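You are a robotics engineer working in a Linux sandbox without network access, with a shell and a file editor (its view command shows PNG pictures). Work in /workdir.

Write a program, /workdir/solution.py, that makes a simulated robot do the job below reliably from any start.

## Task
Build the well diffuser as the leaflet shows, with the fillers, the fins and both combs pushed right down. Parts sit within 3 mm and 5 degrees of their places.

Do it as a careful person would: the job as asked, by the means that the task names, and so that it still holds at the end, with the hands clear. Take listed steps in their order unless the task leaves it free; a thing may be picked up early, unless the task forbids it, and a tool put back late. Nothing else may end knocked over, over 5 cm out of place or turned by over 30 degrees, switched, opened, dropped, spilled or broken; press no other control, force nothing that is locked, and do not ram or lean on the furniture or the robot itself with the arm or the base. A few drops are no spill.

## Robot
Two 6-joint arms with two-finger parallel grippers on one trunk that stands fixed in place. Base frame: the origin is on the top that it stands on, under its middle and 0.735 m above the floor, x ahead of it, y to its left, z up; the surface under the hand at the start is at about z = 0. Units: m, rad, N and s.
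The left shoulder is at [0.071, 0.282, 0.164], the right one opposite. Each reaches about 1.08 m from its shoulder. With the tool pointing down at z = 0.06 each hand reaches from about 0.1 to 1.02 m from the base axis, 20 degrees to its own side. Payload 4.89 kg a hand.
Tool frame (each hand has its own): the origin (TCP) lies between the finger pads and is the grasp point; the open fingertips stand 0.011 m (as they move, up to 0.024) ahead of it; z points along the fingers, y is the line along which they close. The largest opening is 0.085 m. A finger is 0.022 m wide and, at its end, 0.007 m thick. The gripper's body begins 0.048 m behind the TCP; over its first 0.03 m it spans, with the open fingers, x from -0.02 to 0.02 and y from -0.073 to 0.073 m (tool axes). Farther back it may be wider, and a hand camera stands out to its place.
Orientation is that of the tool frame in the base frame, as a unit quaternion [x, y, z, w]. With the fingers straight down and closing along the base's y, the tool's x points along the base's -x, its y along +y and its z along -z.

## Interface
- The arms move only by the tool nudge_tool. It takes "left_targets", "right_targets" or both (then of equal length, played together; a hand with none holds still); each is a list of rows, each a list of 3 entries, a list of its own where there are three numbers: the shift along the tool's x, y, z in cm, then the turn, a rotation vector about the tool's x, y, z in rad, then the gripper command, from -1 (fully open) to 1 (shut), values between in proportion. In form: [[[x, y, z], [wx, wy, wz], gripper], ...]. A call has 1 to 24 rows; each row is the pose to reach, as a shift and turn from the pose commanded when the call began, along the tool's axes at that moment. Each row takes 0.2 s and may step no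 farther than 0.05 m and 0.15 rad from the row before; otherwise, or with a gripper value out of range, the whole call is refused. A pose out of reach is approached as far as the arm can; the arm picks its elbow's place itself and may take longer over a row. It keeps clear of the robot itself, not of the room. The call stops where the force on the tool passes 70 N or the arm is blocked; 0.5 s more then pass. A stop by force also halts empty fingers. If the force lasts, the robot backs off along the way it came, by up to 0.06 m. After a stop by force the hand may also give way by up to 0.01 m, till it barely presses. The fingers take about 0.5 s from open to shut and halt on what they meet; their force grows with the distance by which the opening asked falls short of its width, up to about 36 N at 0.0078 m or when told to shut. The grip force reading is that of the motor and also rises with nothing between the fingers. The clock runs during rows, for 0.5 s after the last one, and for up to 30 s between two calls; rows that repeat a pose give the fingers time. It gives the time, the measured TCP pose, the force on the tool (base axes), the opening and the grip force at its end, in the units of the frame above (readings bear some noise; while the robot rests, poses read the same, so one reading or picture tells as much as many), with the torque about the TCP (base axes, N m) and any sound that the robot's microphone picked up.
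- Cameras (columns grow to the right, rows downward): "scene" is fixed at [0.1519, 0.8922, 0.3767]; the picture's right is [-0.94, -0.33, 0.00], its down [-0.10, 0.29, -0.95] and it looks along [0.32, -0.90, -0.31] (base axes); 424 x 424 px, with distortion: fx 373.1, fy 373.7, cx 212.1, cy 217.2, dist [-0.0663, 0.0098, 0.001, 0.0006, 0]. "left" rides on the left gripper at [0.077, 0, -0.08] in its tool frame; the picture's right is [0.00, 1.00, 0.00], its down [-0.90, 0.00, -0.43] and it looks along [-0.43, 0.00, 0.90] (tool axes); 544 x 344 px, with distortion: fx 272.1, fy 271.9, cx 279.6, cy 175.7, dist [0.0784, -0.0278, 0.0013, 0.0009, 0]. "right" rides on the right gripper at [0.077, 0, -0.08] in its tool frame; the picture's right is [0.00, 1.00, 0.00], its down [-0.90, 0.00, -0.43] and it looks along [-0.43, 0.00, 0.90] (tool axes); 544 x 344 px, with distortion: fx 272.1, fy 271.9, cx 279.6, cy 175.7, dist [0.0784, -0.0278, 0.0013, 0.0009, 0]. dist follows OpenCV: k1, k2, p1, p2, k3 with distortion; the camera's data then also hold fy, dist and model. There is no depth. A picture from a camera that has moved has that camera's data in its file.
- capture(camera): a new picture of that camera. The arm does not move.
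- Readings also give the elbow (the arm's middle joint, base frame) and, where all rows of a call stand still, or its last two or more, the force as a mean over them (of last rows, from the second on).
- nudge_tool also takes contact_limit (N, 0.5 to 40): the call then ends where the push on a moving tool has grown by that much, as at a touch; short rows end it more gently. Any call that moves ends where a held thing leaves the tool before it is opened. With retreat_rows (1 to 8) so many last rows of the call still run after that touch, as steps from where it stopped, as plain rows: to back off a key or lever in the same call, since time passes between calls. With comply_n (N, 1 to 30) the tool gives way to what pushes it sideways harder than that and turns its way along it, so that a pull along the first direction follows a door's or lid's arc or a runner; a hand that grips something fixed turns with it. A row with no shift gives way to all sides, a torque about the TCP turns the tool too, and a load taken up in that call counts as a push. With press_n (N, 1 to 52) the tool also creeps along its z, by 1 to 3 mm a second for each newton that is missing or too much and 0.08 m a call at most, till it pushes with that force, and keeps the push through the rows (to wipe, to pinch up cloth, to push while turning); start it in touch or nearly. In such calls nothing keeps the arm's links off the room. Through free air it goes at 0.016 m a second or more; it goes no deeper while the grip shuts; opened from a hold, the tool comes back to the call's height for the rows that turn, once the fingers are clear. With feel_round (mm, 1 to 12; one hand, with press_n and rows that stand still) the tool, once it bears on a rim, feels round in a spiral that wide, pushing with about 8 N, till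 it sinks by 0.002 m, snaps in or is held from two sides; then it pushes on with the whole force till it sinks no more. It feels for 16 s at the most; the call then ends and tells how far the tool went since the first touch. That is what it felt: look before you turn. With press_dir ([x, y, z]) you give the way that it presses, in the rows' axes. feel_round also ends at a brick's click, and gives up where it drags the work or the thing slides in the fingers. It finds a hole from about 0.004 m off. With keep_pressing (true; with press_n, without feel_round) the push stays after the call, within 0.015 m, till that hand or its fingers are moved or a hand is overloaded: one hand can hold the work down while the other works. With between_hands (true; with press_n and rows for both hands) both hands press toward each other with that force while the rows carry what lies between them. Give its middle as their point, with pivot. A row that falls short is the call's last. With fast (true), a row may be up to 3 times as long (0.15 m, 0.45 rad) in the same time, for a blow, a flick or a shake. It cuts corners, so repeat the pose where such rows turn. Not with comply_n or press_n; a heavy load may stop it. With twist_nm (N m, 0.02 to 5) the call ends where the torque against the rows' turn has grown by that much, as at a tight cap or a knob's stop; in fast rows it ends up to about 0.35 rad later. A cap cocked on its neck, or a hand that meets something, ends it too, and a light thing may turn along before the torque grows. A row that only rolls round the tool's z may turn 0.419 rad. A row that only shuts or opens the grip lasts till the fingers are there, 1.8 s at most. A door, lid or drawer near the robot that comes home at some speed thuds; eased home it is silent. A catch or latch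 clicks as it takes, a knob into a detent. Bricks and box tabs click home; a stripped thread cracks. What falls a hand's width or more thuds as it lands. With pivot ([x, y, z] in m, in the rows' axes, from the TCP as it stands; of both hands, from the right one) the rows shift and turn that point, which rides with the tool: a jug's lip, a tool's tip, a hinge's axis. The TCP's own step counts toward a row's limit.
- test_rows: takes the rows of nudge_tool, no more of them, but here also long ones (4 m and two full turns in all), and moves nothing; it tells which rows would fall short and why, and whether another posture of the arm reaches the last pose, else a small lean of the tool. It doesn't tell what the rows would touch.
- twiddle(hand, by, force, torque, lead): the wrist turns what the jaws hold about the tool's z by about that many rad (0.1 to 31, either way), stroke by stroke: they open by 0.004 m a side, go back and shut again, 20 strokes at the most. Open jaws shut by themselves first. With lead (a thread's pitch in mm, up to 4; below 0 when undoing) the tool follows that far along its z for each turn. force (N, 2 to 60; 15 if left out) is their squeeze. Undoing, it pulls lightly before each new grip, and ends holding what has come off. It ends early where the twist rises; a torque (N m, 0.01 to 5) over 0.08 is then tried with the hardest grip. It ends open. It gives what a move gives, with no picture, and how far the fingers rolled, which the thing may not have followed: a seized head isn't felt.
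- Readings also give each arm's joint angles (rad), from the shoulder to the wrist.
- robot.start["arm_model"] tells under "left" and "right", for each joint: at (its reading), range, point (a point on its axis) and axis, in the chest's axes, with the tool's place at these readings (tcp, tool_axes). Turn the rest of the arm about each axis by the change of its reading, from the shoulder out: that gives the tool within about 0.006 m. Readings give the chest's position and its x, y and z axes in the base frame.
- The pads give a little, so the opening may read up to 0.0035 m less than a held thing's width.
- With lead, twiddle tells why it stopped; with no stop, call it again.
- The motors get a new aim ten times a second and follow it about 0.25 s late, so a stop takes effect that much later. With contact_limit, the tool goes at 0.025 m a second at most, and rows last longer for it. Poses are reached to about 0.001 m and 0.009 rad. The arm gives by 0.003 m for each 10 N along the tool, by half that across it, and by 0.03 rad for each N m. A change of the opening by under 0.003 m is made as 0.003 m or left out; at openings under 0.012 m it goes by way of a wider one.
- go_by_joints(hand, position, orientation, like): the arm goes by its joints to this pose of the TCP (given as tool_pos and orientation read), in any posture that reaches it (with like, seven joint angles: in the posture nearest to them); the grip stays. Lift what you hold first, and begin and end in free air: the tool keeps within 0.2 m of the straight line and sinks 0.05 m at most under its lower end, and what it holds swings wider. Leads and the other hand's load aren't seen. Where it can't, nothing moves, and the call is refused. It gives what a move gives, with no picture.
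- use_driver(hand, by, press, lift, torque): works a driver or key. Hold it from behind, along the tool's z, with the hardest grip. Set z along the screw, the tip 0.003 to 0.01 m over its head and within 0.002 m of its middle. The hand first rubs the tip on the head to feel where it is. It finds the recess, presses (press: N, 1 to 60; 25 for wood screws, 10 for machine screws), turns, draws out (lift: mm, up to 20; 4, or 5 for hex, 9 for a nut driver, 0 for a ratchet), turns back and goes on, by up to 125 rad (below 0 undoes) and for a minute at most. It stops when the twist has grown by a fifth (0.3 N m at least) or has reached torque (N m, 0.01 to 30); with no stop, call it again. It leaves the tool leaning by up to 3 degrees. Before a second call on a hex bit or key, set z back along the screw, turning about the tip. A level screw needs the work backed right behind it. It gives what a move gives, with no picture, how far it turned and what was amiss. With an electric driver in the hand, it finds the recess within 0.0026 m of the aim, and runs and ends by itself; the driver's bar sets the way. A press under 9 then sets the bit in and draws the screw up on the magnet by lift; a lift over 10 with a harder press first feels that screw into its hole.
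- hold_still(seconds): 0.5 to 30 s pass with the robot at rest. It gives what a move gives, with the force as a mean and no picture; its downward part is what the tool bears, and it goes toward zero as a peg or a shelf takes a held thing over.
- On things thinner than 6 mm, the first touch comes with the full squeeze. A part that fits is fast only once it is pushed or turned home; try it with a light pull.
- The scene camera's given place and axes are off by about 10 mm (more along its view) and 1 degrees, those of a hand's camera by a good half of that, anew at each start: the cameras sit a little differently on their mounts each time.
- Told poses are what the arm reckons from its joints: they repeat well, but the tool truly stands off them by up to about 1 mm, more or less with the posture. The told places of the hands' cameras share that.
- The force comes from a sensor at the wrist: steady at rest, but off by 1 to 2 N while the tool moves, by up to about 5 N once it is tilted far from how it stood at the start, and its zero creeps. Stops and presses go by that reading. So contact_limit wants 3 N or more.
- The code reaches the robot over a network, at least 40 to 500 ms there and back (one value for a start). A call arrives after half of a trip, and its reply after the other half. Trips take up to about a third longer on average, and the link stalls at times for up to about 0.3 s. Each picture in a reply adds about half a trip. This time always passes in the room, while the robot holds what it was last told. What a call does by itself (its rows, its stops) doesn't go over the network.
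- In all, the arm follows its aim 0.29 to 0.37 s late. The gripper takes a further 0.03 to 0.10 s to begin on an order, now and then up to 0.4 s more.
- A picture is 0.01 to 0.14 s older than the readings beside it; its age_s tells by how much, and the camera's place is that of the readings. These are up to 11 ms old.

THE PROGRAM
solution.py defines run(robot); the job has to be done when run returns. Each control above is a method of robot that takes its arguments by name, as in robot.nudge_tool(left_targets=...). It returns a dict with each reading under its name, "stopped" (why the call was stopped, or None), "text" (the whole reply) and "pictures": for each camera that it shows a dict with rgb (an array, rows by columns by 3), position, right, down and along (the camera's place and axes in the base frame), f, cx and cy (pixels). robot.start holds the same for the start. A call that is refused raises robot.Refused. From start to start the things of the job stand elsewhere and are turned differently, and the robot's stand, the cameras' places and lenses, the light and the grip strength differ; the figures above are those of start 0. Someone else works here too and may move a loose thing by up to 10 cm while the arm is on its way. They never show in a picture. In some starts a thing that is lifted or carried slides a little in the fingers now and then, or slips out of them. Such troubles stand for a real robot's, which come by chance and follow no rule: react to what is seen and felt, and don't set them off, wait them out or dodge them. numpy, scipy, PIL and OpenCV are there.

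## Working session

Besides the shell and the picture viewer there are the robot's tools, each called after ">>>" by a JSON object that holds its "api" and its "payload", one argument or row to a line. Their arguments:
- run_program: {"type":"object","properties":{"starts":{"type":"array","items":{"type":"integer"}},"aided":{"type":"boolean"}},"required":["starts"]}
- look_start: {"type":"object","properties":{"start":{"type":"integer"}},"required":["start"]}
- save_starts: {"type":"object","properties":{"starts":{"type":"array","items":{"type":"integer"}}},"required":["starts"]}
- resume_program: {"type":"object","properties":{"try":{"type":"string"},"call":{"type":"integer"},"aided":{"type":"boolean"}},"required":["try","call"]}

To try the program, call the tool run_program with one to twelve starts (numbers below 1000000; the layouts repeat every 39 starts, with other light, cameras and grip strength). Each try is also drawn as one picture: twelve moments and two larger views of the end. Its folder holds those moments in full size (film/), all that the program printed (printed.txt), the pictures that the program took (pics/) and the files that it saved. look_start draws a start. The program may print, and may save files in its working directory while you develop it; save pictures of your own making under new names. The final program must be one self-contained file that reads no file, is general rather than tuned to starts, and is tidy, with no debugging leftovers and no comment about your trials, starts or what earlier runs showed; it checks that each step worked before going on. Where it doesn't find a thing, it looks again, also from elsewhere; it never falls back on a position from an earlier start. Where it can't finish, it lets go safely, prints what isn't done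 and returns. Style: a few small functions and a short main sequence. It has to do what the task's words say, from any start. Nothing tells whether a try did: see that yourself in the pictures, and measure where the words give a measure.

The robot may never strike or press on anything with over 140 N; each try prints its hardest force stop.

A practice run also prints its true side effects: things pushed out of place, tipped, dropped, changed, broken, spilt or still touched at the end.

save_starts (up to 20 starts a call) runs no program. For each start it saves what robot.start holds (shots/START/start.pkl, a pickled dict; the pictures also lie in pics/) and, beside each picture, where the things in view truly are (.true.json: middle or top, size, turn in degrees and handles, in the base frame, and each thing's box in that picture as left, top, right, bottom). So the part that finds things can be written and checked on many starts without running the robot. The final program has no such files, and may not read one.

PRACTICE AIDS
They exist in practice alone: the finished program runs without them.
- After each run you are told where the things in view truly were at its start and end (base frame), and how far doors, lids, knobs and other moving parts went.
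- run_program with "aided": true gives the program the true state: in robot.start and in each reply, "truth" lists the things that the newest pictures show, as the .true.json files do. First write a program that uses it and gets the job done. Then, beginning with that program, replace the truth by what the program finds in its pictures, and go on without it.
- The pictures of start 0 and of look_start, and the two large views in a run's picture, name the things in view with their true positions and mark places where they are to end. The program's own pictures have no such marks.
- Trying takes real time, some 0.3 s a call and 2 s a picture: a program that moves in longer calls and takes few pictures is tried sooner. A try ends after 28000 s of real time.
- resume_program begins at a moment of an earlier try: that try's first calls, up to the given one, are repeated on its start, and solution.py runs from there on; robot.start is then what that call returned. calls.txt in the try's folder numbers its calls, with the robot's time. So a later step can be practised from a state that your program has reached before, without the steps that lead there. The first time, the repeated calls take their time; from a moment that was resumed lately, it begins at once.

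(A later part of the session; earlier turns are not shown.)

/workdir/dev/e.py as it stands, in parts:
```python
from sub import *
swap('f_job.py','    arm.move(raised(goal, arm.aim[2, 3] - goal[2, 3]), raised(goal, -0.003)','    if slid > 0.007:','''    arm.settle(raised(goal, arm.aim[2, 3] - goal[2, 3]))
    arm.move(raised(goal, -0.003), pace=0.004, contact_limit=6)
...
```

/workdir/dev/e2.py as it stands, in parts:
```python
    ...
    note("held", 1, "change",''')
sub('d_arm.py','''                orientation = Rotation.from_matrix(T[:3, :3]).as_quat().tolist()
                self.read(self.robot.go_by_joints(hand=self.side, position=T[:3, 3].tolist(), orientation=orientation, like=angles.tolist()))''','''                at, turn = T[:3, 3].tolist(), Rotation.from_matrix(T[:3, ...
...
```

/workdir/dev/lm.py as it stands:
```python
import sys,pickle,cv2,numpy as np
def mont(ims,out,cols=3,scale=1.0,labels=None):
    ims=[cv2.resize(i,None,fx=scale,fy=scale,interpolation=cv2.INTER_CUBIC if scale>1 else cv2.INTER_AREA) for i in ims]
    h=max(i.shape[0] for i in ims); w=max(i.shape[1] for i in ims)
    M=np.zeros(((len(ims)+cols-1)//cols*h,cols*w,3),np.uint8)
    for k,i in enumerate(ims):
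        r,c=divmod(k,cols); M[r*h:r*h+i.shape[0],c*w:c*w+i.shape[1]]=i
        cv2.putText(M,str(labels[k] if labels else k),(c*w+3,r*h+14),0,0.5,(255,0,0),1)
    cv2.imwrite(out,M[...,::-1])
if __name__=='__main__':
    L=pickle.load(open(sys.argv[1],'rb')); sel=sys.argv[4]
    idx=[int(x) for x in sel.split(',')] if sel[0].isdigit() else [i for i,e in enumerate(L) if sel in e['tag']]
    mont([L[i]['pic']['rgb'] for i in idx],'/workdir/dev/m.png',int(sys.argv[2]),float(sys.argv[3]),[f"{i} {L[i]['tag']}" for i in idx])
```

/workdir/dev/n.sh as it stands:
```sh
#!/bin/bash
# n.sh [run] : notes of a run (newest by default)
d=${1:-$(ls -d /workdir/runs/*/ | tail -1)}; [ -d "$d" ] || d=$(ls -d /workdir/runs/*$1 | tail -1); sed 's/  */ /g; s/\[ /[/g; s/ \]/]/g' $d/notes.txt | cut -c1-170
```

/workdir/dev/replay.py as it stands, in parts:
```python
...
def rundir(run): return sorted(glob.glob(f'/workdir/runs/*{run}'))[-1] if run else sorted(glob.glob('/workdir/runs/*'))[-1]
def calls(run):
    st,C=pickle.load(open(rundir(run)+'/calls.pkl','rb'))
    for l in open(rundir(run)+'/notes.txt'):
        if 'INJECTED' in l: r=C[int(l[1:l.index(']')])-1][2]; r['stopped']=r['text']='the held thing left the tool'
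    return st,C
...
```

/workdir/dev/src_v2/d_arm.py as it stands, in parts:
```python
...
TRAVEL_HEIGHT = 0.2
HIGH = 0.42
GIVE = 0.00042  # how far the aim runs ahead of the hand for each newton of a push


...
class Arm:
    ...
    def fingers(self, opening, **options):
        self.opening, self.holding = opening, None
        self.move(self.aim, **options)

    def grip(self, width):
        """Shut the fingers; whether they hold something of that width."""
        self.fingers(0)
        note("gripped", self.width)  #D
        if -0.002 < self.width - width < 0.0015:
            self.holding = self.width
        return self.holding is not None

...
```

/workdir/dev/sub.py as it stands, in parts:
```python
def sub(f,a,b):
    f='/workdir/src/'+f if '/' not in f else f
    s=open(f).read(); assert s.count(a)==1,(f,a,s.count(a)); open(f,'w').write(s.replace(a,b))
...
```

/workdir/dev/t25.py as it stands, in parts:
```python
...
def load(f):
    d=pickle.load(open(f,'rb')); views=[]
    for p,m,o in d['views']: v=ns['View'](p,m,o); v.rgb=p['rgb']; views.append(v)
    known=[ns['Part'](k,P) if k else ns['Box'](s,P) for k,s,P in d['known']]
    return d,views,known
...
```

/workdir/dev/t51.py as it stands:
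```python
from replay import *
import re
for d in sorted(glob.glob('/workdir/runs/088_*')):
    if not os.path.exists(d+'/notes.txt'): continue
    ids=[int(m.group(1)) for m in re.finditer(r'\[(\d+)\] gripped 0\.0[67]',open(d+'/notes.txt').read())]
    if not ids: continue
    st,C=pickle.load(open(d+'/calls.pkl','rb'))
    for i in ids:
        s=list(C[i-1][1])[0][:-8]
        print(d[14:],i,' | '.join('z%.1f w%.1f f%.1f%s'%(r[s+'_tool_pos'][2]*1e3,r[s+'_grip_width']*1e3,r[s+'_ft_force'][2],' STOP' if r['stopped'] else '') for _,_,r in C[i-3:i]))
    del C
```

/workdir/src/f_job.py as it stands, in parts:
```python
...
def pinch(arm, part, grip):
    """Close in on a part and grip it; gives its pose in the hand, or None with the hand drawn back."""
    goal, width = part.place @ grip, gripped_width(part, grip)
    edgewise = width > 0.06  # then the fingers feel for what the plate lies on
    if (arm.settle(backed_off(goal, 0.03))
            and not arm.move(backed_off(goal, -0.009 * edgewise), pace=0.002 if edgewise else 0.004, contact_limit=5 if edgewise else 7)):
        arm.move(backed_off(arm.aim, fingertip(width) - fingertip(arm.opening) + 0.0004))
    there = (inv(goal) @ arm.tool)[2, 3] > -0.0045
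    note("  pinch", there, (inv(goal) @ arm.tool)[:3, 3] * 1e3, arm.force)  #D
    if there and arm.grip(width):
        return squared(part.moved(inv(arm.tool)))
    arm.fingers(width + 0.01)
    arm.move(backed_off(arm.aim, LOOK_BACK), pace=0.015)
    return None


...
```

>>> {"api": "run_program", "payload": {
  "starts": [1,12,17,26]
}}

```text
start 1: the program ran to its end; ended at 2694 s after 1504 calls; force stops 1, the hardest at 70 N; side effects: none; picture: runs/088_start1/film.png
truly, at the start (base frame, m): grooved backboard middle [0.351, 0.08, 0.016], turned -79.0 degrees; low well filler middle [0.158, 0.006, 0.012], turned -37.0 degrees; low well filler middle [0.104, -0.106, 0.012], turned -120.0 degrees; middling well filler middle [0.188, -0.215, 0.018], turned -91.0 degrees; middling well filler middle [0.409, -0.137, 0.018], turned 81.0 degrees; high well filler middle [0.462, -0.214, 0.024], turned -74.0 degrees; plywood fin middle [0.331, 0.491, 0.045], turned -25.0 degrees; plywood fin middle [0.319, 0.466, 0.045], turned -25.0 degrees; plywood fin middle [0.308, 0.44, 0.045], turned -25.0 degrees; plywood fin middle [0.296, 0.415, 0.045], turned -25.0 degrees; plywood fin middle [0.284, 0.389, 0.045], turned -25.0 degrees; plywood fin middle [0.272, 0.364, 0.045], turned -25.0 degrees; plywood fin middle [0.26, 0.339, 0.045], turned -25.0 degrees; plywood fin middle [0.249, 0.313, 0.045], turned -25.0 degrees; walnut comb middle [0.387, -0.31, 0.04], turned -10.0 degrees; walnut comb middle [0.381, -0.346, 0.04], turned -10.0 degrees
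truly, at the end (base frame, m): grooved backboard middle [0.348, 0.08, 0.016], turned -80.0 degrees; low well filler middle [0.365, -0.021, 0.03], turned 100.0 degrees; low well filler middle [0.33, 0.18, 0.03], turned -80.0 degrees; middling well filler middle [0.342, 0.113, 0.036], turned -80.0 degrees; middling well filler middle [0.354, 0.046, 0.036], turned 100.0 degrees; high well filler middle [0.348, 0.079, 0.042], turned -80.0 degrees; plywood fin middle [0.327, 0.197, 0.045], turned 10.0 degrees; plywood fin middle [0.333, 0.164, 0.045], turned 10.0 degrees; plywood fin middle [0.339, 0.13, 0.045], turned 10.0 degrees; plywood fin middle [0.345, 0.097, 0.045], turned 10.0 degrees; plywood fin middle [0.351, 0.063, 0.045], turned 10.0 degrees; plywood fin middle [0.357, 0.03, 0.045], turned 10.0 degrees; plywood fin middle [0.362, -0.004, 0.045], turned 10.0 degrees; plywood fin middle [0.368, -0.038, 0.045], turned -170.0 degrees; walnut comb middle [0.401, 0.089, 0.05], turned 100.0 degrees; walnut comb middle [0.275, 0.066, 0.05], turned 100.0 degrees
Not finished: practice cap. Still to go in: comb

start 12: the program ran to its end; ended at 1278 s after 914 calls; force stops 0; side effects: none; picture: runs/088_start12/film.png
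truly, at the start (base frame, m): grooved backboard middle [0.319, 0.018, 0.016], turned -170.0 degrees; low well filler middle [0.216, -0.146, 0.012], turned -85.0 degrees; low well filler middle [0.276, -0.206, 0.012], turned -76.0 degrees; middling well filler middle [0.213, -0.283, 0.018], turned -113.0 degrees; middling well filler middle [0.417, -0.126, 0.018], turned -77.0 degrees; high well filler middle [0.42, -0.242, 0.024], turned 72.0 degrees; plywood fin middle [0.344, 0.384, 0.045], turned 4.0 degrees; plywood fin middle [0.346, 0.357, 0.045], turned 4.0 degrees; plywood fin middle [0.348, 0.329, 0.045], turned 4.0 degrees; plywood fin middle [0.35, 0.301, 0.045], turned 4.0 degrees; plywood fin middle [0.352, 0.273, 0.045], turned 4.0 degrees; plywood fin middle [0.354, 0.245, 0.045], turned 4.0 degrees; plywood fin middle [0.356, 0.217, 0.045], turned 4.0 degrees; plywood fin middle [0.358, 0.189, 0.045], turned 4.0 degrees; walnut comb middle [0.412, -0.38, 0.04], turned -34.0 degrees; walnut comb middle [0.392, -0.41, 0.04], turned -34.0 degrees
truly, at the end (base frame, m): grooved backboard middle [0.319, 0.018, 0.016], turned -170.0 degrees; low well filler middle [0.219, 0.0, 0.03], turned 10.0 degrees; low well filler middle [0.42, 0.035, 0.03], turned 10.0 degrees; middling well filler middle [0.353, 0.024, 0.036], turned 10.0 degrees; middling well filler middle [0.286, 0.012, 0.036], turned 10.0 degrees; high well filler middle [0.319, 0.018, 0.042], turned -170.0 degrees; plywood fin middle [0.436, 0.038, 0.045], turned -80.0 degrees; plywood fin middle [0.403, 0.033, 0.045], turned -80.0 degrees; plywood fin middle [0.37, 0.027, 0.045], turned -80.0 degrees; plywood fin middle [0.336, 0.021, 0.045], turned -80.0 degrees; plywood fin middle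 [0.303, 0.015, 0.045], turned -80.0 degrees; plywood fin middle [0.269, 0.009, 0.045], turned -80.0 degrees; plywood fin middle [0.236, 0.003, 0.045], turned -80.0 degrees; plywood fin middle [0.202, -0.003, 0.045], turned -80.0 degrees; walnut comb middle [0.328, -0.035, 0.05], turned 10.0 degrees; walnut comb middle [0.31, 0.071, 0.05], turned 10.0 degrees

start 17: the program ran to its end; ended at 1132 s after 880 calls; force stops 0; side effects: none; picture: runs/088_start17/film.png
truly, at the start (base frame, m): grooved backboard middle [0.218, -0.068, 0.016], turned -150.0 degrees; low well filler middle [0.261, -0.237, 0.012], turned -85.0 degrees; low well filler middle [0.217, -0.34, 0.012], turned -105.0 degrees; middling well filler middle [0.411, -0.275, 0.018], turned -82.0 degrees; high well filler middle [0.371, -0.373, 0.024], turned 64.0 degrees; plywood fin middle [0.4, 0.353, 0.045], turned -15.0 degrees; plywood fin middle [0.393, 0.325, 0.045], turned -15.0 degrees; plywood fin middle [0.386, 0.298, 0.045], turned -15.0 degrees; plywood fin middle [0.379, 0.271, 0.045], turned -15.0 degrees; plywood fin middle [0.372, 0.244, 0.045], turned -15.0 degrees; plywood fin middle [0.365, 0.217, 0.045], turned -15.0 degrees; plywood fin middle [0.357, 0.19, 0.045], turned -15.0 degrees; plywood fin middle [0.35, 0.163, 0.045], turned -15.0 degrees; walnut comb middle [0.343, -0.478, 0.04], turned -2.0 degrees; walnut comb middle [0.341, -0.514, 0.04], turned -2.0 degrees; leaflet middle [0.587, 0.014, 0.133], turned -87.0 degrees
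truly, at the end (base frame, m): grooved backboard middle [0.215, -0.064, 0.016], turned -150.0 degrees; low well filler middle [0.127, -0.115, 0.03], turned 30.0 degrees; low well filler middle [0.304, -0.014, 0.03], turned 30.0 degrees; middling well filler middle [0.185, -0.081, 0.036], turned -150.0 degrees; middling well filler middle [0.245, -0.047, 0.036], turned 30.0 degrees; high well filler middle [0.215, -0.064, 0.042], turned 30.0 degrees; plywood fin middle [0.318, -0.004, 0.045], turned -60.0 degrees; plywood fin middle [0.289, -0.021, 0.045], turned -60.0 degrees; plywood fin middle [0.259, -0.038, 0.045], turned -60.0 degrees; plywood fin middle [0.23, -0.055, 0.045], turned -60.0 degrees; plywood fin middle [0.2, -0.072, 0.045], turned -60.0 degrees; plywood fin middle [0.171, -0.089, 0.045], turned -60.0 degrees; plywood fin middle [0.142, -0.106, 0.045], turned -60.0 degrees; plywood fin middle [0.112, -0.123, 0.045], turned -60.0 degrees; walnut comb middle [0.242, -0.111, 0.05], turned 30.0 degrees; walnut comb middle [0.188, -0.017, 0.05], turned 30.0 degrees

start 26: the program ran to its end; ended at 1581 s after 1051 calls; force stops 0; side effects: none; picture: runs/088_start26/film.png
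truly, at the start (base frame, m): grooved backboard middle [0.226, -0.005, 0.016], turned 4.0 degrees; low well filler middle [-0.002, -0.143, 0.012], turned -79.0 degrees; middling well filler middle [0.1, -0.276, 0.018], turned -110.0 degrees; middling well filler middle [0.348, -0.157, 0.018], turned 6.0 degrees; plywood fin middle [0.287, 0.45, 0.045], turned 14.0 degrees; plywood fin middle [0.294, 0.423, 0.045], turned 14.0 degrees; plywood fin middle [0.301, 0.396, 0.045], turned 14.0 degrees; plywood fin middle [0.308, 0.369, 0.045], turned 14.0 degrees; plywood fin middle [0.315, 0.342, 0.045], turned 14.0 degrees; plywood fin middle [0.321, 0.314, 0.045], turned 14.0 degrees; plywood fin middle [0.328, 0.287, 0.045], turned 14.0 degrees; plywood fin middle [0.335, 0.26, 0.045], turned 14.0 degrees; walnut comb middle [0.328, -0.346, 0.04], turned -7.0 degrees; walnut comb middle [0.324, -0.382, 0.04], turned -7.0 degrees; leaflet middle [0.517, 0.004, 0.133], turned -96.0 degrees; slotted fin holder middle [0.311, 0.355, 0.013], turned -76.0 degrees
truly, at the end (base frame, m): grooved backboard middle [0.226, -0.007, 0.016], turned 5.0 degrees; low well filler middle [0.124, -0.015, 0.03], turned 4.0 degrees; low well filler middle [0.327, 0.001, 0.03], turned 5.0 degrees; middling well filler middle [0.259, -0.004, 0.036], turned 4.0 degrees; middling well filler middle [0.192, -0.01, 0.036], turned 5.0 degrees; high well filler middle [0.225, -0.007, 0.042], turned 5.0 degrees; plywood fin middle [0.344, 0.003, 0.045], turned 95.0 degrees; plywood fin middle [0.31, 0.0, 0.045], turned 95.0 degrees; plywood fin middle [0.276, -0.003, 0.045], turned 95.0 degrees; plywood fin middle [0.242, -0.005, 0.045], turned -85.0 degrees; plywood fin middle [0.209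, -0.008, 0.045], turned -85.0 degrees; plywood fin middle [0.175, -0.011, 0.045], turned -85.0 degrees; plywood fin middle [0.141, -0.014, 0.045], turned -85.0 degrees; plywood fin middle [0.107, -0.016, 0.045], turned -85.0 degrees; walnut comb middle [0.23, -0.061, 0.05], turned -175.0 degrees; walnut comb middle [0.222, 0.047, 0.05], turned -175.0 degrees
```

```bash
cd /workdir/dev; cp final_v2.py ../solution.py; for s in 1 12 17 26; do echo "-- $s"; ./n.sh 088_start$s | grep "DROP\|\] stray \|drag\|ended\|meeting\|REFUSED\|gripped 0$" | sed 's/DROPPED \([a-z]*\).*/DROP \1/; s/stray \([0-9.]*\) \[[^ ]* [^ ]* \([^]]*\)\] \[[^ ]* \([^ ]*\) .*/S\1 z\2 r\3/; s/drag \(\[[^]]*\]\).*/drag \1/; s/NB meeting \([a-z]*\).*/meet/; s/move ended.*/ended/' | tr '\n' ';'; echo; done; sed -i "s#^for d in .*#for d in sorted(glob.glob('/workdir/runs/088_*')):#" t51.py; python3 t51.py
```

```text
-- 1
[60] DROP low;[90] S1.12 z0.025 r-0.333;[250] DROP fin;[276] S0.784 z0.039 r-0.823;[305] S0.837 z0.039 r-0.822;[312] drag [-17.6 -88.3 0.];[340] S0.985 z0.024 r0.778;[347] drag [-83.1 -34.4 0.];[375] S1.13 z0.012 r0.951;[382] drag [-74.8 -50. 0.];[410] S1.07 z0.002 r1.;[418] ended;[445] S1.13 z0.002 r-1.;[460] meet;[613] DROP fin;[639] S0.696 z0.076 r0.776;[664] S0.781 z0.076 r0.765;[689] S0.724 z0.076 r0.772;[714] S0.738 z0.076 r0.77;[739] S0.63 z0.028 r-0.997;[767] S0.306 z0.047 r-0.04;[792] S0.494 z0.038 r-0.192;[945] DROP fin;[971] S0.43 z0.051 r-0.488;[996] S0.813 z0.041 r0.793;[1003] drag [-17.6 88.3 0.];[1031] S1.04 z0.013 r0.941;[1037] drag [74.8 50. 0.];[1065] S1.13 z0.012 r0.957;[1070] drag [74.8 50. 0.];[1098] S1.06 z0.011 r0.958;[1103] drag [74.8 50. 0.];[1131] S1.09 z0.004 r0.998;[1136] drag [63.6 63.6 0.];[1164] S1.08 z0.002 r1.;[1178] meet;[1247] DROP fin;[1273] S0.727 z0.08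 r0.;[1298] S0.802 z0.08 r0.;[1421] DROP comb;[1451] S0.743 z0.052 r-0.314;[1476] S0.689 z0.052 r-0.32;[1501] S0.763 z0.051 r-0.29;
-- 12
[214] DROP fin;[240] S1 z0.05 r0.983;[254] meet;[318] DROP fin;[344] S1.01 z0.052 r0.974;[351] drag [34.4 -83.1 0.];[379] S1.13 z0.035 r0.845;[394] meet;[592] DROP fin;[618] S0.868 z0.092 r-0.;[720] DROP fin;[746] S0.849 z0.08 r-0.001;
-- 17
[175] DROP middling;[201] S0.956 z0.05 r0.007;[234] gripped 0;[262] DROP high;[288] S0.851 z0.042 r0.006;[674] DROP comb;[700] S1.09 z0.003 r1.;[725] S1.19 z0.003 r1.;[742] meet;
-- 26
[284] DROP fin;[310] S0.889 z0.002 r-1.;[335] S1.01 z0.002 r-1.;[372] meet;[480] DROP fin;[506] S0.788 z0.002 r-1.;[530] S1.13 z0.002 r-1.;[545] meet;[775] DROP fin;[801] S1.13 z0.012 r-0.99;[816] meet;[880] DROP comb;[906] S0.732 z0.032 r-0.;[931] S0.992 z0.032 r0.;
088_start1 453 z10.9 w84.4 f1.4 STOP | z13.9 w84.4 f0.2 | z14.9 w74.1 f3.4
088_start1 1173 z12.5 w80.7 f6.6 STOP | z14.3 w84.4 f0.2 | z15.2 w74.1 f3.7
088_start12 249 z94.3 w84.4 f-1.7 | z56.4 w84.8 f1.7 | z61.4 w73.9 f13.0
088_start12 386 z56.8 w84.4 f-0.6 | z23.8 w84.4 f-0.3 | z24.1 w73.5 f3.2
088_start17 737 z15.1 w74.5 f0.4 STOP | z17.9 w74.5 f-1.1 | z18.2 w63.9 f-1.2
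088_start26 366 z11.3 w84.0 f1.8 STOP | z14.1 w84.0 f-0.2 | z15.2 w74.0 f1.3
088_start26 540 z13.3 w84.4 f1.2 STOP | z16.3 w84.0 f-0.8 | z16.9 w74.0 f3.6
088_start26 808 z15.3 w84.4 f2.4 STOP | z18.5 w84.4 f-0.4 | z19.1 w74.0 f3.2
```

```bash
cd /workdir/dev; export OMP_NUM_THREADS=1; ./n.sh 088_start1 | sed -n '/^\[4[0-6][0-9]\]/p' | grep -v 'stray?' | cut -c1-190; python3 - <<'E'
from replay import *
run='088_start1'
st,C=pickle.load(open(rundir(run)+'/calls.pkl','rb'))
for j in range(410,421):
    n,k,r=C[j]
    if n=='nudge_tool':
        s=list(k)[0][:-8]; print(j+1,s,len(k[s+'_targets']),np.round(k[s+'_targets'][-1][0],1),round(k[s+'_targets'][-1][2],2),{a:b for a,b in k.items() if 'targ' not in a},r[s+'_tool_pos'],r[s+'_orientation'],r[s+'_ft_force'],r[s+'_grip_width'],str(r['stopped'])[:70])
idx=[i+1 for i in range(384,446) if C[i][0]=='capture']
P=[list(C[i-1][2]['pictures'].values())[0]['rgb'] for i in (idx[0],idx[3],idx[8],idx[11])]
mont(P,'/workdir/dev/m.png',2,1,[idx[0],idx[3],idx[8],idx[11]])
E
```

```text
[410] cuts [1.02, 0.02]
[410] stray 1.07 [0.264 -0.122 0.002] [-0. 1. 0.]
[411] == fin right at [0.264 -0.122 0.002] grip [-0. 1. 0.] [-0.034 0.015 0.]
[417] pinch True [0.5 -0.1 3.5] [0.2 0.6 0.4]
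[418] move ended stopped in row 1 (right hand): the force on the tool passed its limit at 70 N (the readings are from after the stop); the commanded pose is now the measu
[418] gripped 0.0055
[445] board 0.793 outline 16 [-0.121 -0.171] -2.18
[445] cuts [0.03, 1.0]
[445] stray 1.13 [0.329 -0.193 0.002] [0. -1. -0.]
[447] == fin right at [0.329 -0.193 0.002] grip [-0. -1. 0.] [-0.034 -0.015 0.]
[452] pinch True [-0.2 -0.7 4.] [0.6 0.2 0.2]
[453] gripped 0.0741
[460] NB meeting right [0. -0. 1.] [0.016 -0. 0.041]
[461] cuts [0.4, 0.4]
[466] pinch True [-0.198 -0.172 0.227] [1.4 -2.1 1.2]
[467] gripped 0.0039
413 right 24 [-3.4 -1.9 11.4] -0.98 {} [0.2276, -0.1265, 0.1089] [-0.053, 0.999, -0.001, -0.002] [0.5, -0.1, 0.2] 0.0839 None
414 right 6 [0. 0. 6.] -0.98 {} [0.228, -0.1263, 0.0489] [-0.054, 0.999, 0.0, -0.001] [0.3, 0.0, 1.0] 0.0839 None
415 right 1 [-0.1 -0.   0.1] -0.98 {} [0.2293, -0.1263, 0.0475] [-0.054, 0.999, 0.0, -0.001] [-0.2, 0.4, 0.6] 0.0839 None
416 right 20 [0.  0.  3.9] -0.98 {'contact_limit': 5} [0.2293, -0.1262, 0.0111] [-0.054, 0.999, 0.0, -0.001] [0.6, 1.3, 1.7] 0.0839 stopped in row 20 (right hand): the force on the tool changed by as mu
417 right 1 [-0.   0.  -0.3] -0.98 {} [0.2293, -0.1263, 0.0142] [-0.054, 0.999, 0.0, -0.001] [0.2, 0.6, 0.4] 0.0839 None
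418 right 1 [-0.  0.  0.] 1.0 {} [0.2294, -0.1248, 0.0239] [-0.052, 0.999, -0.002, -0.002] [0.9, 0.5, 0.3] 0.0055 stopped in row 1 (right hand): the force on the tool passed its limit 
419 right 1 [ 0. -0.  0.] -0.98 {} [0.2291, -0.1253, 0.0234] [-0.052, 0.999, -0.003, -0.001] [1.1, 0.3, -0.1] 0.0844 None
420 right 7 [ 0.  0. -9.] -0.98 {} [0.2295, -0.1249, 0.1137] [-0.052, 0.999, -0.002, -0.001] [0.5, 0.4, -0.4] 0.0844 None
```

View /workdir/dev/m.png

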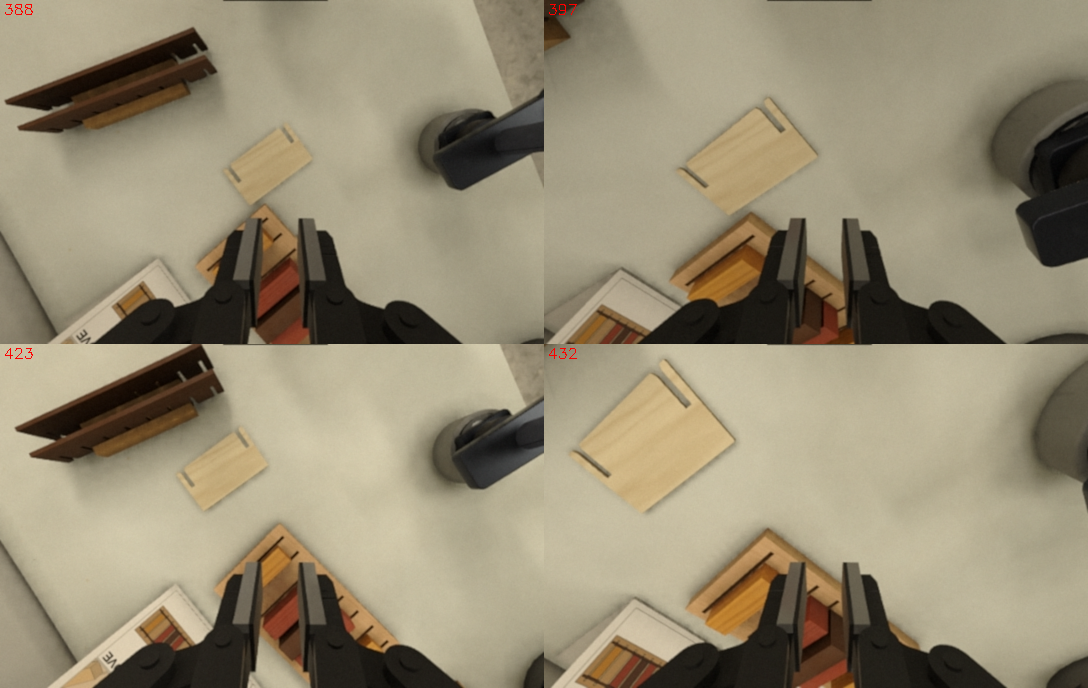

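```bash
cd /workdir/dev; python3 - <<'E'
from sub import *
sub('d_arm.py','''        """Shut the fingers; whether they hold something of that width."""
        self.fingers(0)
''','''        """Squeeze with full force; whether the fingers hold something of that width."""
        self.fingers(width - 0.011 if width > EDGEWISE else 0)  # shutting from wide open sweeps the tips far forward
''')
sub('d_arm.py','HIGH = 0.42\n','HIGH = 0.42\nEDGEWISE = 0.06  # a grip wider than this takes a plate by its edges\n')
sub('f_job.py','edgewise = width > 0.06  #','edgewise = width > EDGEWISE  #')
E
./build.sh /workdir/dev/inject_late.py
```

```text
1812 solution.py
```

>>> {"api": "run_program", "payload": {
  "starts": [26,12]
}}

```text
start 26: the program ran to its end; ended at 1622 s after 1099 calls; force stops 0; side effects: none; picture: runs/089_start26/film.png
truly, at the start (base frame, m): grooved backboard middle [0.226, -0.005, 0.016], turned 4.0 degrees; low well filler middle [-0.002, -0.143, 0.012], turned -79.0 degrees; middling well filler middle [0.1, -0.276, 0.018], turned -110.0 degrees; middling well filler middle [0.348, -0.157, 0.018], turned 6.0 degrees; plywood fin middle [0.287, 0.45, 0.045], turned 14.0 degrees; plywood fin middle [0.294, 0.423, 0.045], turned 14.0 degrees; plywood fin middle [0.301, 0.396, 0.045], turned 14.0 degrees; plywood fin middle [0.308, 0.369, 0.045], turned 14.0 degrees; plywood fin middle [0.315, 0.342, 0.045], turned 14.0 degrees; plywood fin middle [0.321, 0.314, 0.045], turned 14.0 degrees; plywood fin middle [0.328, 0.287, 0.045], turned 14.0 degrees; plywood fin middle [0.335, 0.26, 0.045], turned 14.0 degrees; walnut comb middle [0.328, -0.346, 0.04], turned -7.0 degrees; walnut comb middle [0.324, -0.382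, 0.04], turned -7.0 degrees; leaflet middle [0.517, 0.004, 0.133], turned -96.0 degrees; slotted fin holder middle [0.311, 0.355, 0.013], turned -76.0 degrees
truly, at the end (base frame, m): grooved backboard middle [0.226, -0.005, 0.016], turned 4.0 degrees; low well filler middle [0.124, -0.013, 0.03], turned 4.0 degrees; low well filler middle [0.328, 0.002, 0.03], turned 4.0 degrees; middling well filler middle [0.26, -0.003, 0.036], turned 4.0 degrees; middling well filler middle [0.192, -0.008, 0.036], turned 4.0 degrees; high well filler middle [0.226, -0.006, 0.042], turned 4.0 degrees; plywood fin middle [0.345, 0.003, 0.045], turned -86.0 degrees; plywood fin middle [0.311, 0.0, 0.045], turned 94.0 degrees; plywood fin middle [0.277, -0.002, 0.045], turned -86.0 degrees; plywood fin middle [0.243, -0.004, 0.045], turned -86.0 degrees; plywood fin middle [0.209, -0.007, 0.045], turned -86.0 degrees; plywood fin middle [0.175, -0.009, 0.045], turned 94.0 degrees; plywood fin middle [0.141, -0.012, 0.045], turned -86.0 degrees; plywood fin middle [0.107, -0.014, 0.045], turned -86.0 degrees; walnut comb middle [0.23, -0.059, 0.05], turned -176.0 degrees; walnut comb middle [0.222, 0.048, 0.05], turned 4.0 degrees

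start 12: the program ran to its end; ended at 2848 s after 1521 calls; force stops 0; side effects: none; picture: runs/089_start12/film.png
truly, at the start (base frame, m): grooved backboard middle [0.319, 0.018, 0.016], turned -170.0 degrees; low well filler middle [0.216, -0.146, 0.012], turned -85.0 degrees; low well filler middle [0.276, -0.206, 0.012], turned -76.0 degrees; middling well filler middle [0.213, -0.283, 0.018], turned -113.0 degrees; middling well filler middle [0.417, -0.126, 0.018], turned -77.0 degrees; high well filler middle [0.42, -0.242, 0.024], turned 72.0 degrees; plywood fin middle [0.344, 0.384, 0.045], turned 4.0 degrees; plywood fin middle [0.346, 0.357, 0.045], turned 4.0 degrees; plywood fin middle [0.348, 0.329, 0.045], turned 4.0 degrees; plywood fin middle [0.35, 0.301, 0.045], turned 4.0 degrees; plywood fin middle [0.352, 0.273, 0.045], turned 4.0 degrees; plywood fin middle [0.354, 0.245, 0.045], turned 4.0 degrees; plywood fin middle [0.356, 0.217, 0.045], turned 4.0 degrees; plywood fin middle [0.358, 0.189, 0.045], turned 4.0 degrees; walnut comb middle [0.412, -0.38, 0.04], turned -34.0 degrees; walnut comb middle [0.392, -0.41, 0.04], turned -34.0 degrees
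truly, at the end (base frame, m): grooved backboard middle [0.334, 0.001, 0.016], turned -174.0 degrees; low well filler middle [0.232, -0.01, 0.03], turned 6.0 degrees; low well filler middle [0.435, 0.011, 0.03], turned 7.0 degrees; middling well filler middle [0.367, 0.004, 0.036], turned 6.0 degrees; middling well filler middle [0.299, -0.003, 0.036], turned 6.0 degrees; high well filler middle [0.333, 0.0, 0.042], turned -174.0 degrees; plywood fin middle [0.344, 0.384, 0.045], turned 4.0 degrees; plywood fin middle [0.346, 0.357, 0.045], turned 4.0 degrees; plywood fin middle [0.413, 0.008, 0.039], turned -84.0 degrees; plywood fin middle [0.35, 0.002, 0.045], turned -84.0 degrees; plywood fin middle [0.317, -0.002, 0.045], turned -84.0 degrees; plywood fin middle [0.283, -0.005, 0.045], turned -84.0 degrees; plywood fin middle [0.249, -0.009, 0.045], turned -84.0 degrees; plywood fin middle [0.215, -0.012, 0.045], turned -84.0 degrees; walnut comb middle [0.412, -0.38, 0.04], turned -34.0 degrees; walnut comb middle [0.392, -0.41, 0.04], turned -34.0 degrees
Not finished: practice cap. Still to go in: fin, fin, fin, comb, comb
```

```bash
cd /workdir/dev; cp final_v2.py ../solution.py; for s in 12 26; do echo "-- $s"; ./n.sh 089_start$s | grep "DROP\|\] stray \|drag\|ended\|meeting\|REFUSED\|gripped 0$\|gripped 0.0[67]" | sed 's/DROPPED \([a-z]*\).*/DROP \1/; s/stray \([0-9.]*\) \[[^ ]* [^ ]* \([^]]*\)\] \[[^ ]* \([^ ]*\) .*/S\1 z\2 r\3/; s/drag \(\[[^]]*\]\).*/drag \1/; s/NB meeting \([a-z]*\).*/meet/; s/move ended.*/ended/' | tr '\n' ';'; echo; done; sed -i "s#088_#089_#; s#'z%.1f w%.1f f%.1f%s'%(#'g%.0f z%.1f w%.1f f%.1f%s'%(r[s+'_grasp_force'],#" t51.py; python3 t51.py;  sed "s#089_#088_#" t51.py > t52.py; python3 t52.py | tail -3
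```

```text
-- 12
[209] DROP fin;[235] S0.806 z0.079 r-0.001;[294] DROP fin;[320] S0.448 z0.045 r0.66;[345] S0.479 z0.048 r0.729;[370] S0.409 z0.05 r0.686;[399] S0.539 z0.044 r0.61;[428] S0.933 z0.039 r-0.823;[457] S0.882 z0.039 r-0.827;[464] drag [34.4 -83.1 0.];[492] S0.874 z0.039 r-0.842;[499] drag [34.4 -83.1 0.];[527] S0.87 z0.039 r-0.836;[534] drag [34.4 -83.1 0.];[562] S0.876 z0.039 r-0.839;[569] drag [34.4 -83.1 0.];[597] S0.881 z0.039 r-0.842;[604] drag [34.4 -83.1 0.];[632] S0.88 z0.039 r-0.846;[639] drag [34.4 -83.1 0.];[667] S0.95 z0.039 r-0.858;[673] gripped 0.0739;[679] meet;[872] DROP fin;[898] S0.8 z0.039 r0.831;[923] S0.836 z0.039 r0.83;[930] drag [-0. -90. 0.];[962] S0.869 z0.038 r0.831;[969] drag [-0. -90. 0.];[1001] S0.871 z0.038 r0.824;[1008] drag [-0. -90. 0.];[1040] S0.879 z0.038 r0.825;[1047] drag [-0. -90. 0.];[1079] S0.86 z0.038 r0.826;[1086] drag [-0. -90. 0.];[1118] S0.871 z0.038 r0.825;[1125] drag [-0. -90. 0.];[1157] S0.864 z0.038 r0.825;[1164] drag [-0. -90. 0.];[1196] S0.853 z0.038 r0.824;[1203] drag [-0. -90. 0.];[1235] S0.858 z0.038 r0.825;[1242] drag [-0. -90. 0.];[1274] S0.872 z0.038 r0.825;[1281] drag [-0. -90. 0.];[1313] S0.852 z0.038 r0.823;[1320] drag [-0. -90. 0.];[1352] S0.852 z0.038 r0.826;[1359] drag [-0. -90. 0.];[1391] S0.845 z0.038 r0.826;[1398] drag [-0. -90. 0.];[1430] S0.861 z0.038 r0.826;[1437] drag [-0. -90. 0.];[1469] S0.828 z0.038 r0.825;[1476] drag [-0. -90. 0.];[1508] S0.863 z0.038 r0.826;[1515] drag [-0. -90. 0.];
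-- 26
[113] S0.961 z0.031 r-1.;[132] meet;[144] meet;[461] DROP fin;[487] S0.93 z0.013 r-0.942;[512] S1.15 z0.013 r-0.937;[519] drag [63.6 63.6 0.];[547] S1.12 z0.002 r-1.;[555] gripped 0.074;[564] meet;[723] DROP fin;[749] S1.06 z0.002 r1.;[758] gripped 0.074;[766] meet;[990] DROP comb;[1017] S1.14 z0.003 r-1.;[1028] gripped 0.064;[1038] meet;
089_start12 673 g0 z75.4 w84.4 f-0.6 | g0 z41.9 w84.4 f-0.9 | g20 z42.1 w73.9 f0.3
089_start26 555 g0 z11.1 w84.0 f0.6 STOP | g0 z14.1 w84.0 f-0.1 | g28 z15.1 w74.0 f3.0
089_start26 758 g1 z10.9 w84.4 f1.0 STOP | g0 z13.9 w84.4 f-0.2 | g28 z15.2 w74.0 f3.5
089_start26 1028 g1 z14.9 w74.4 f1.2 STOP | g0 z18.1 w74.0 f-0.1 | g28 z18.3 w64.0 f3.7
088_start26 366 g1 z11.3 w84.0 f1.8 STOP | g0 z14.1 w84.0 f-0.2 | g29 z15.2 w74.0 f1.3
088_start26 540 g0 z13.3 w84.4 f1.2 STOP | g0 z16.3 w84.0 f-0.8 | g29 z16.9 w74.0 f3.6
088_start26 808 g0 z15.3 w84.4 f2.4 STOP | g0 z18.5 w84.4 f-0.4 | g28 z19.1 w74.0 f3.2
```

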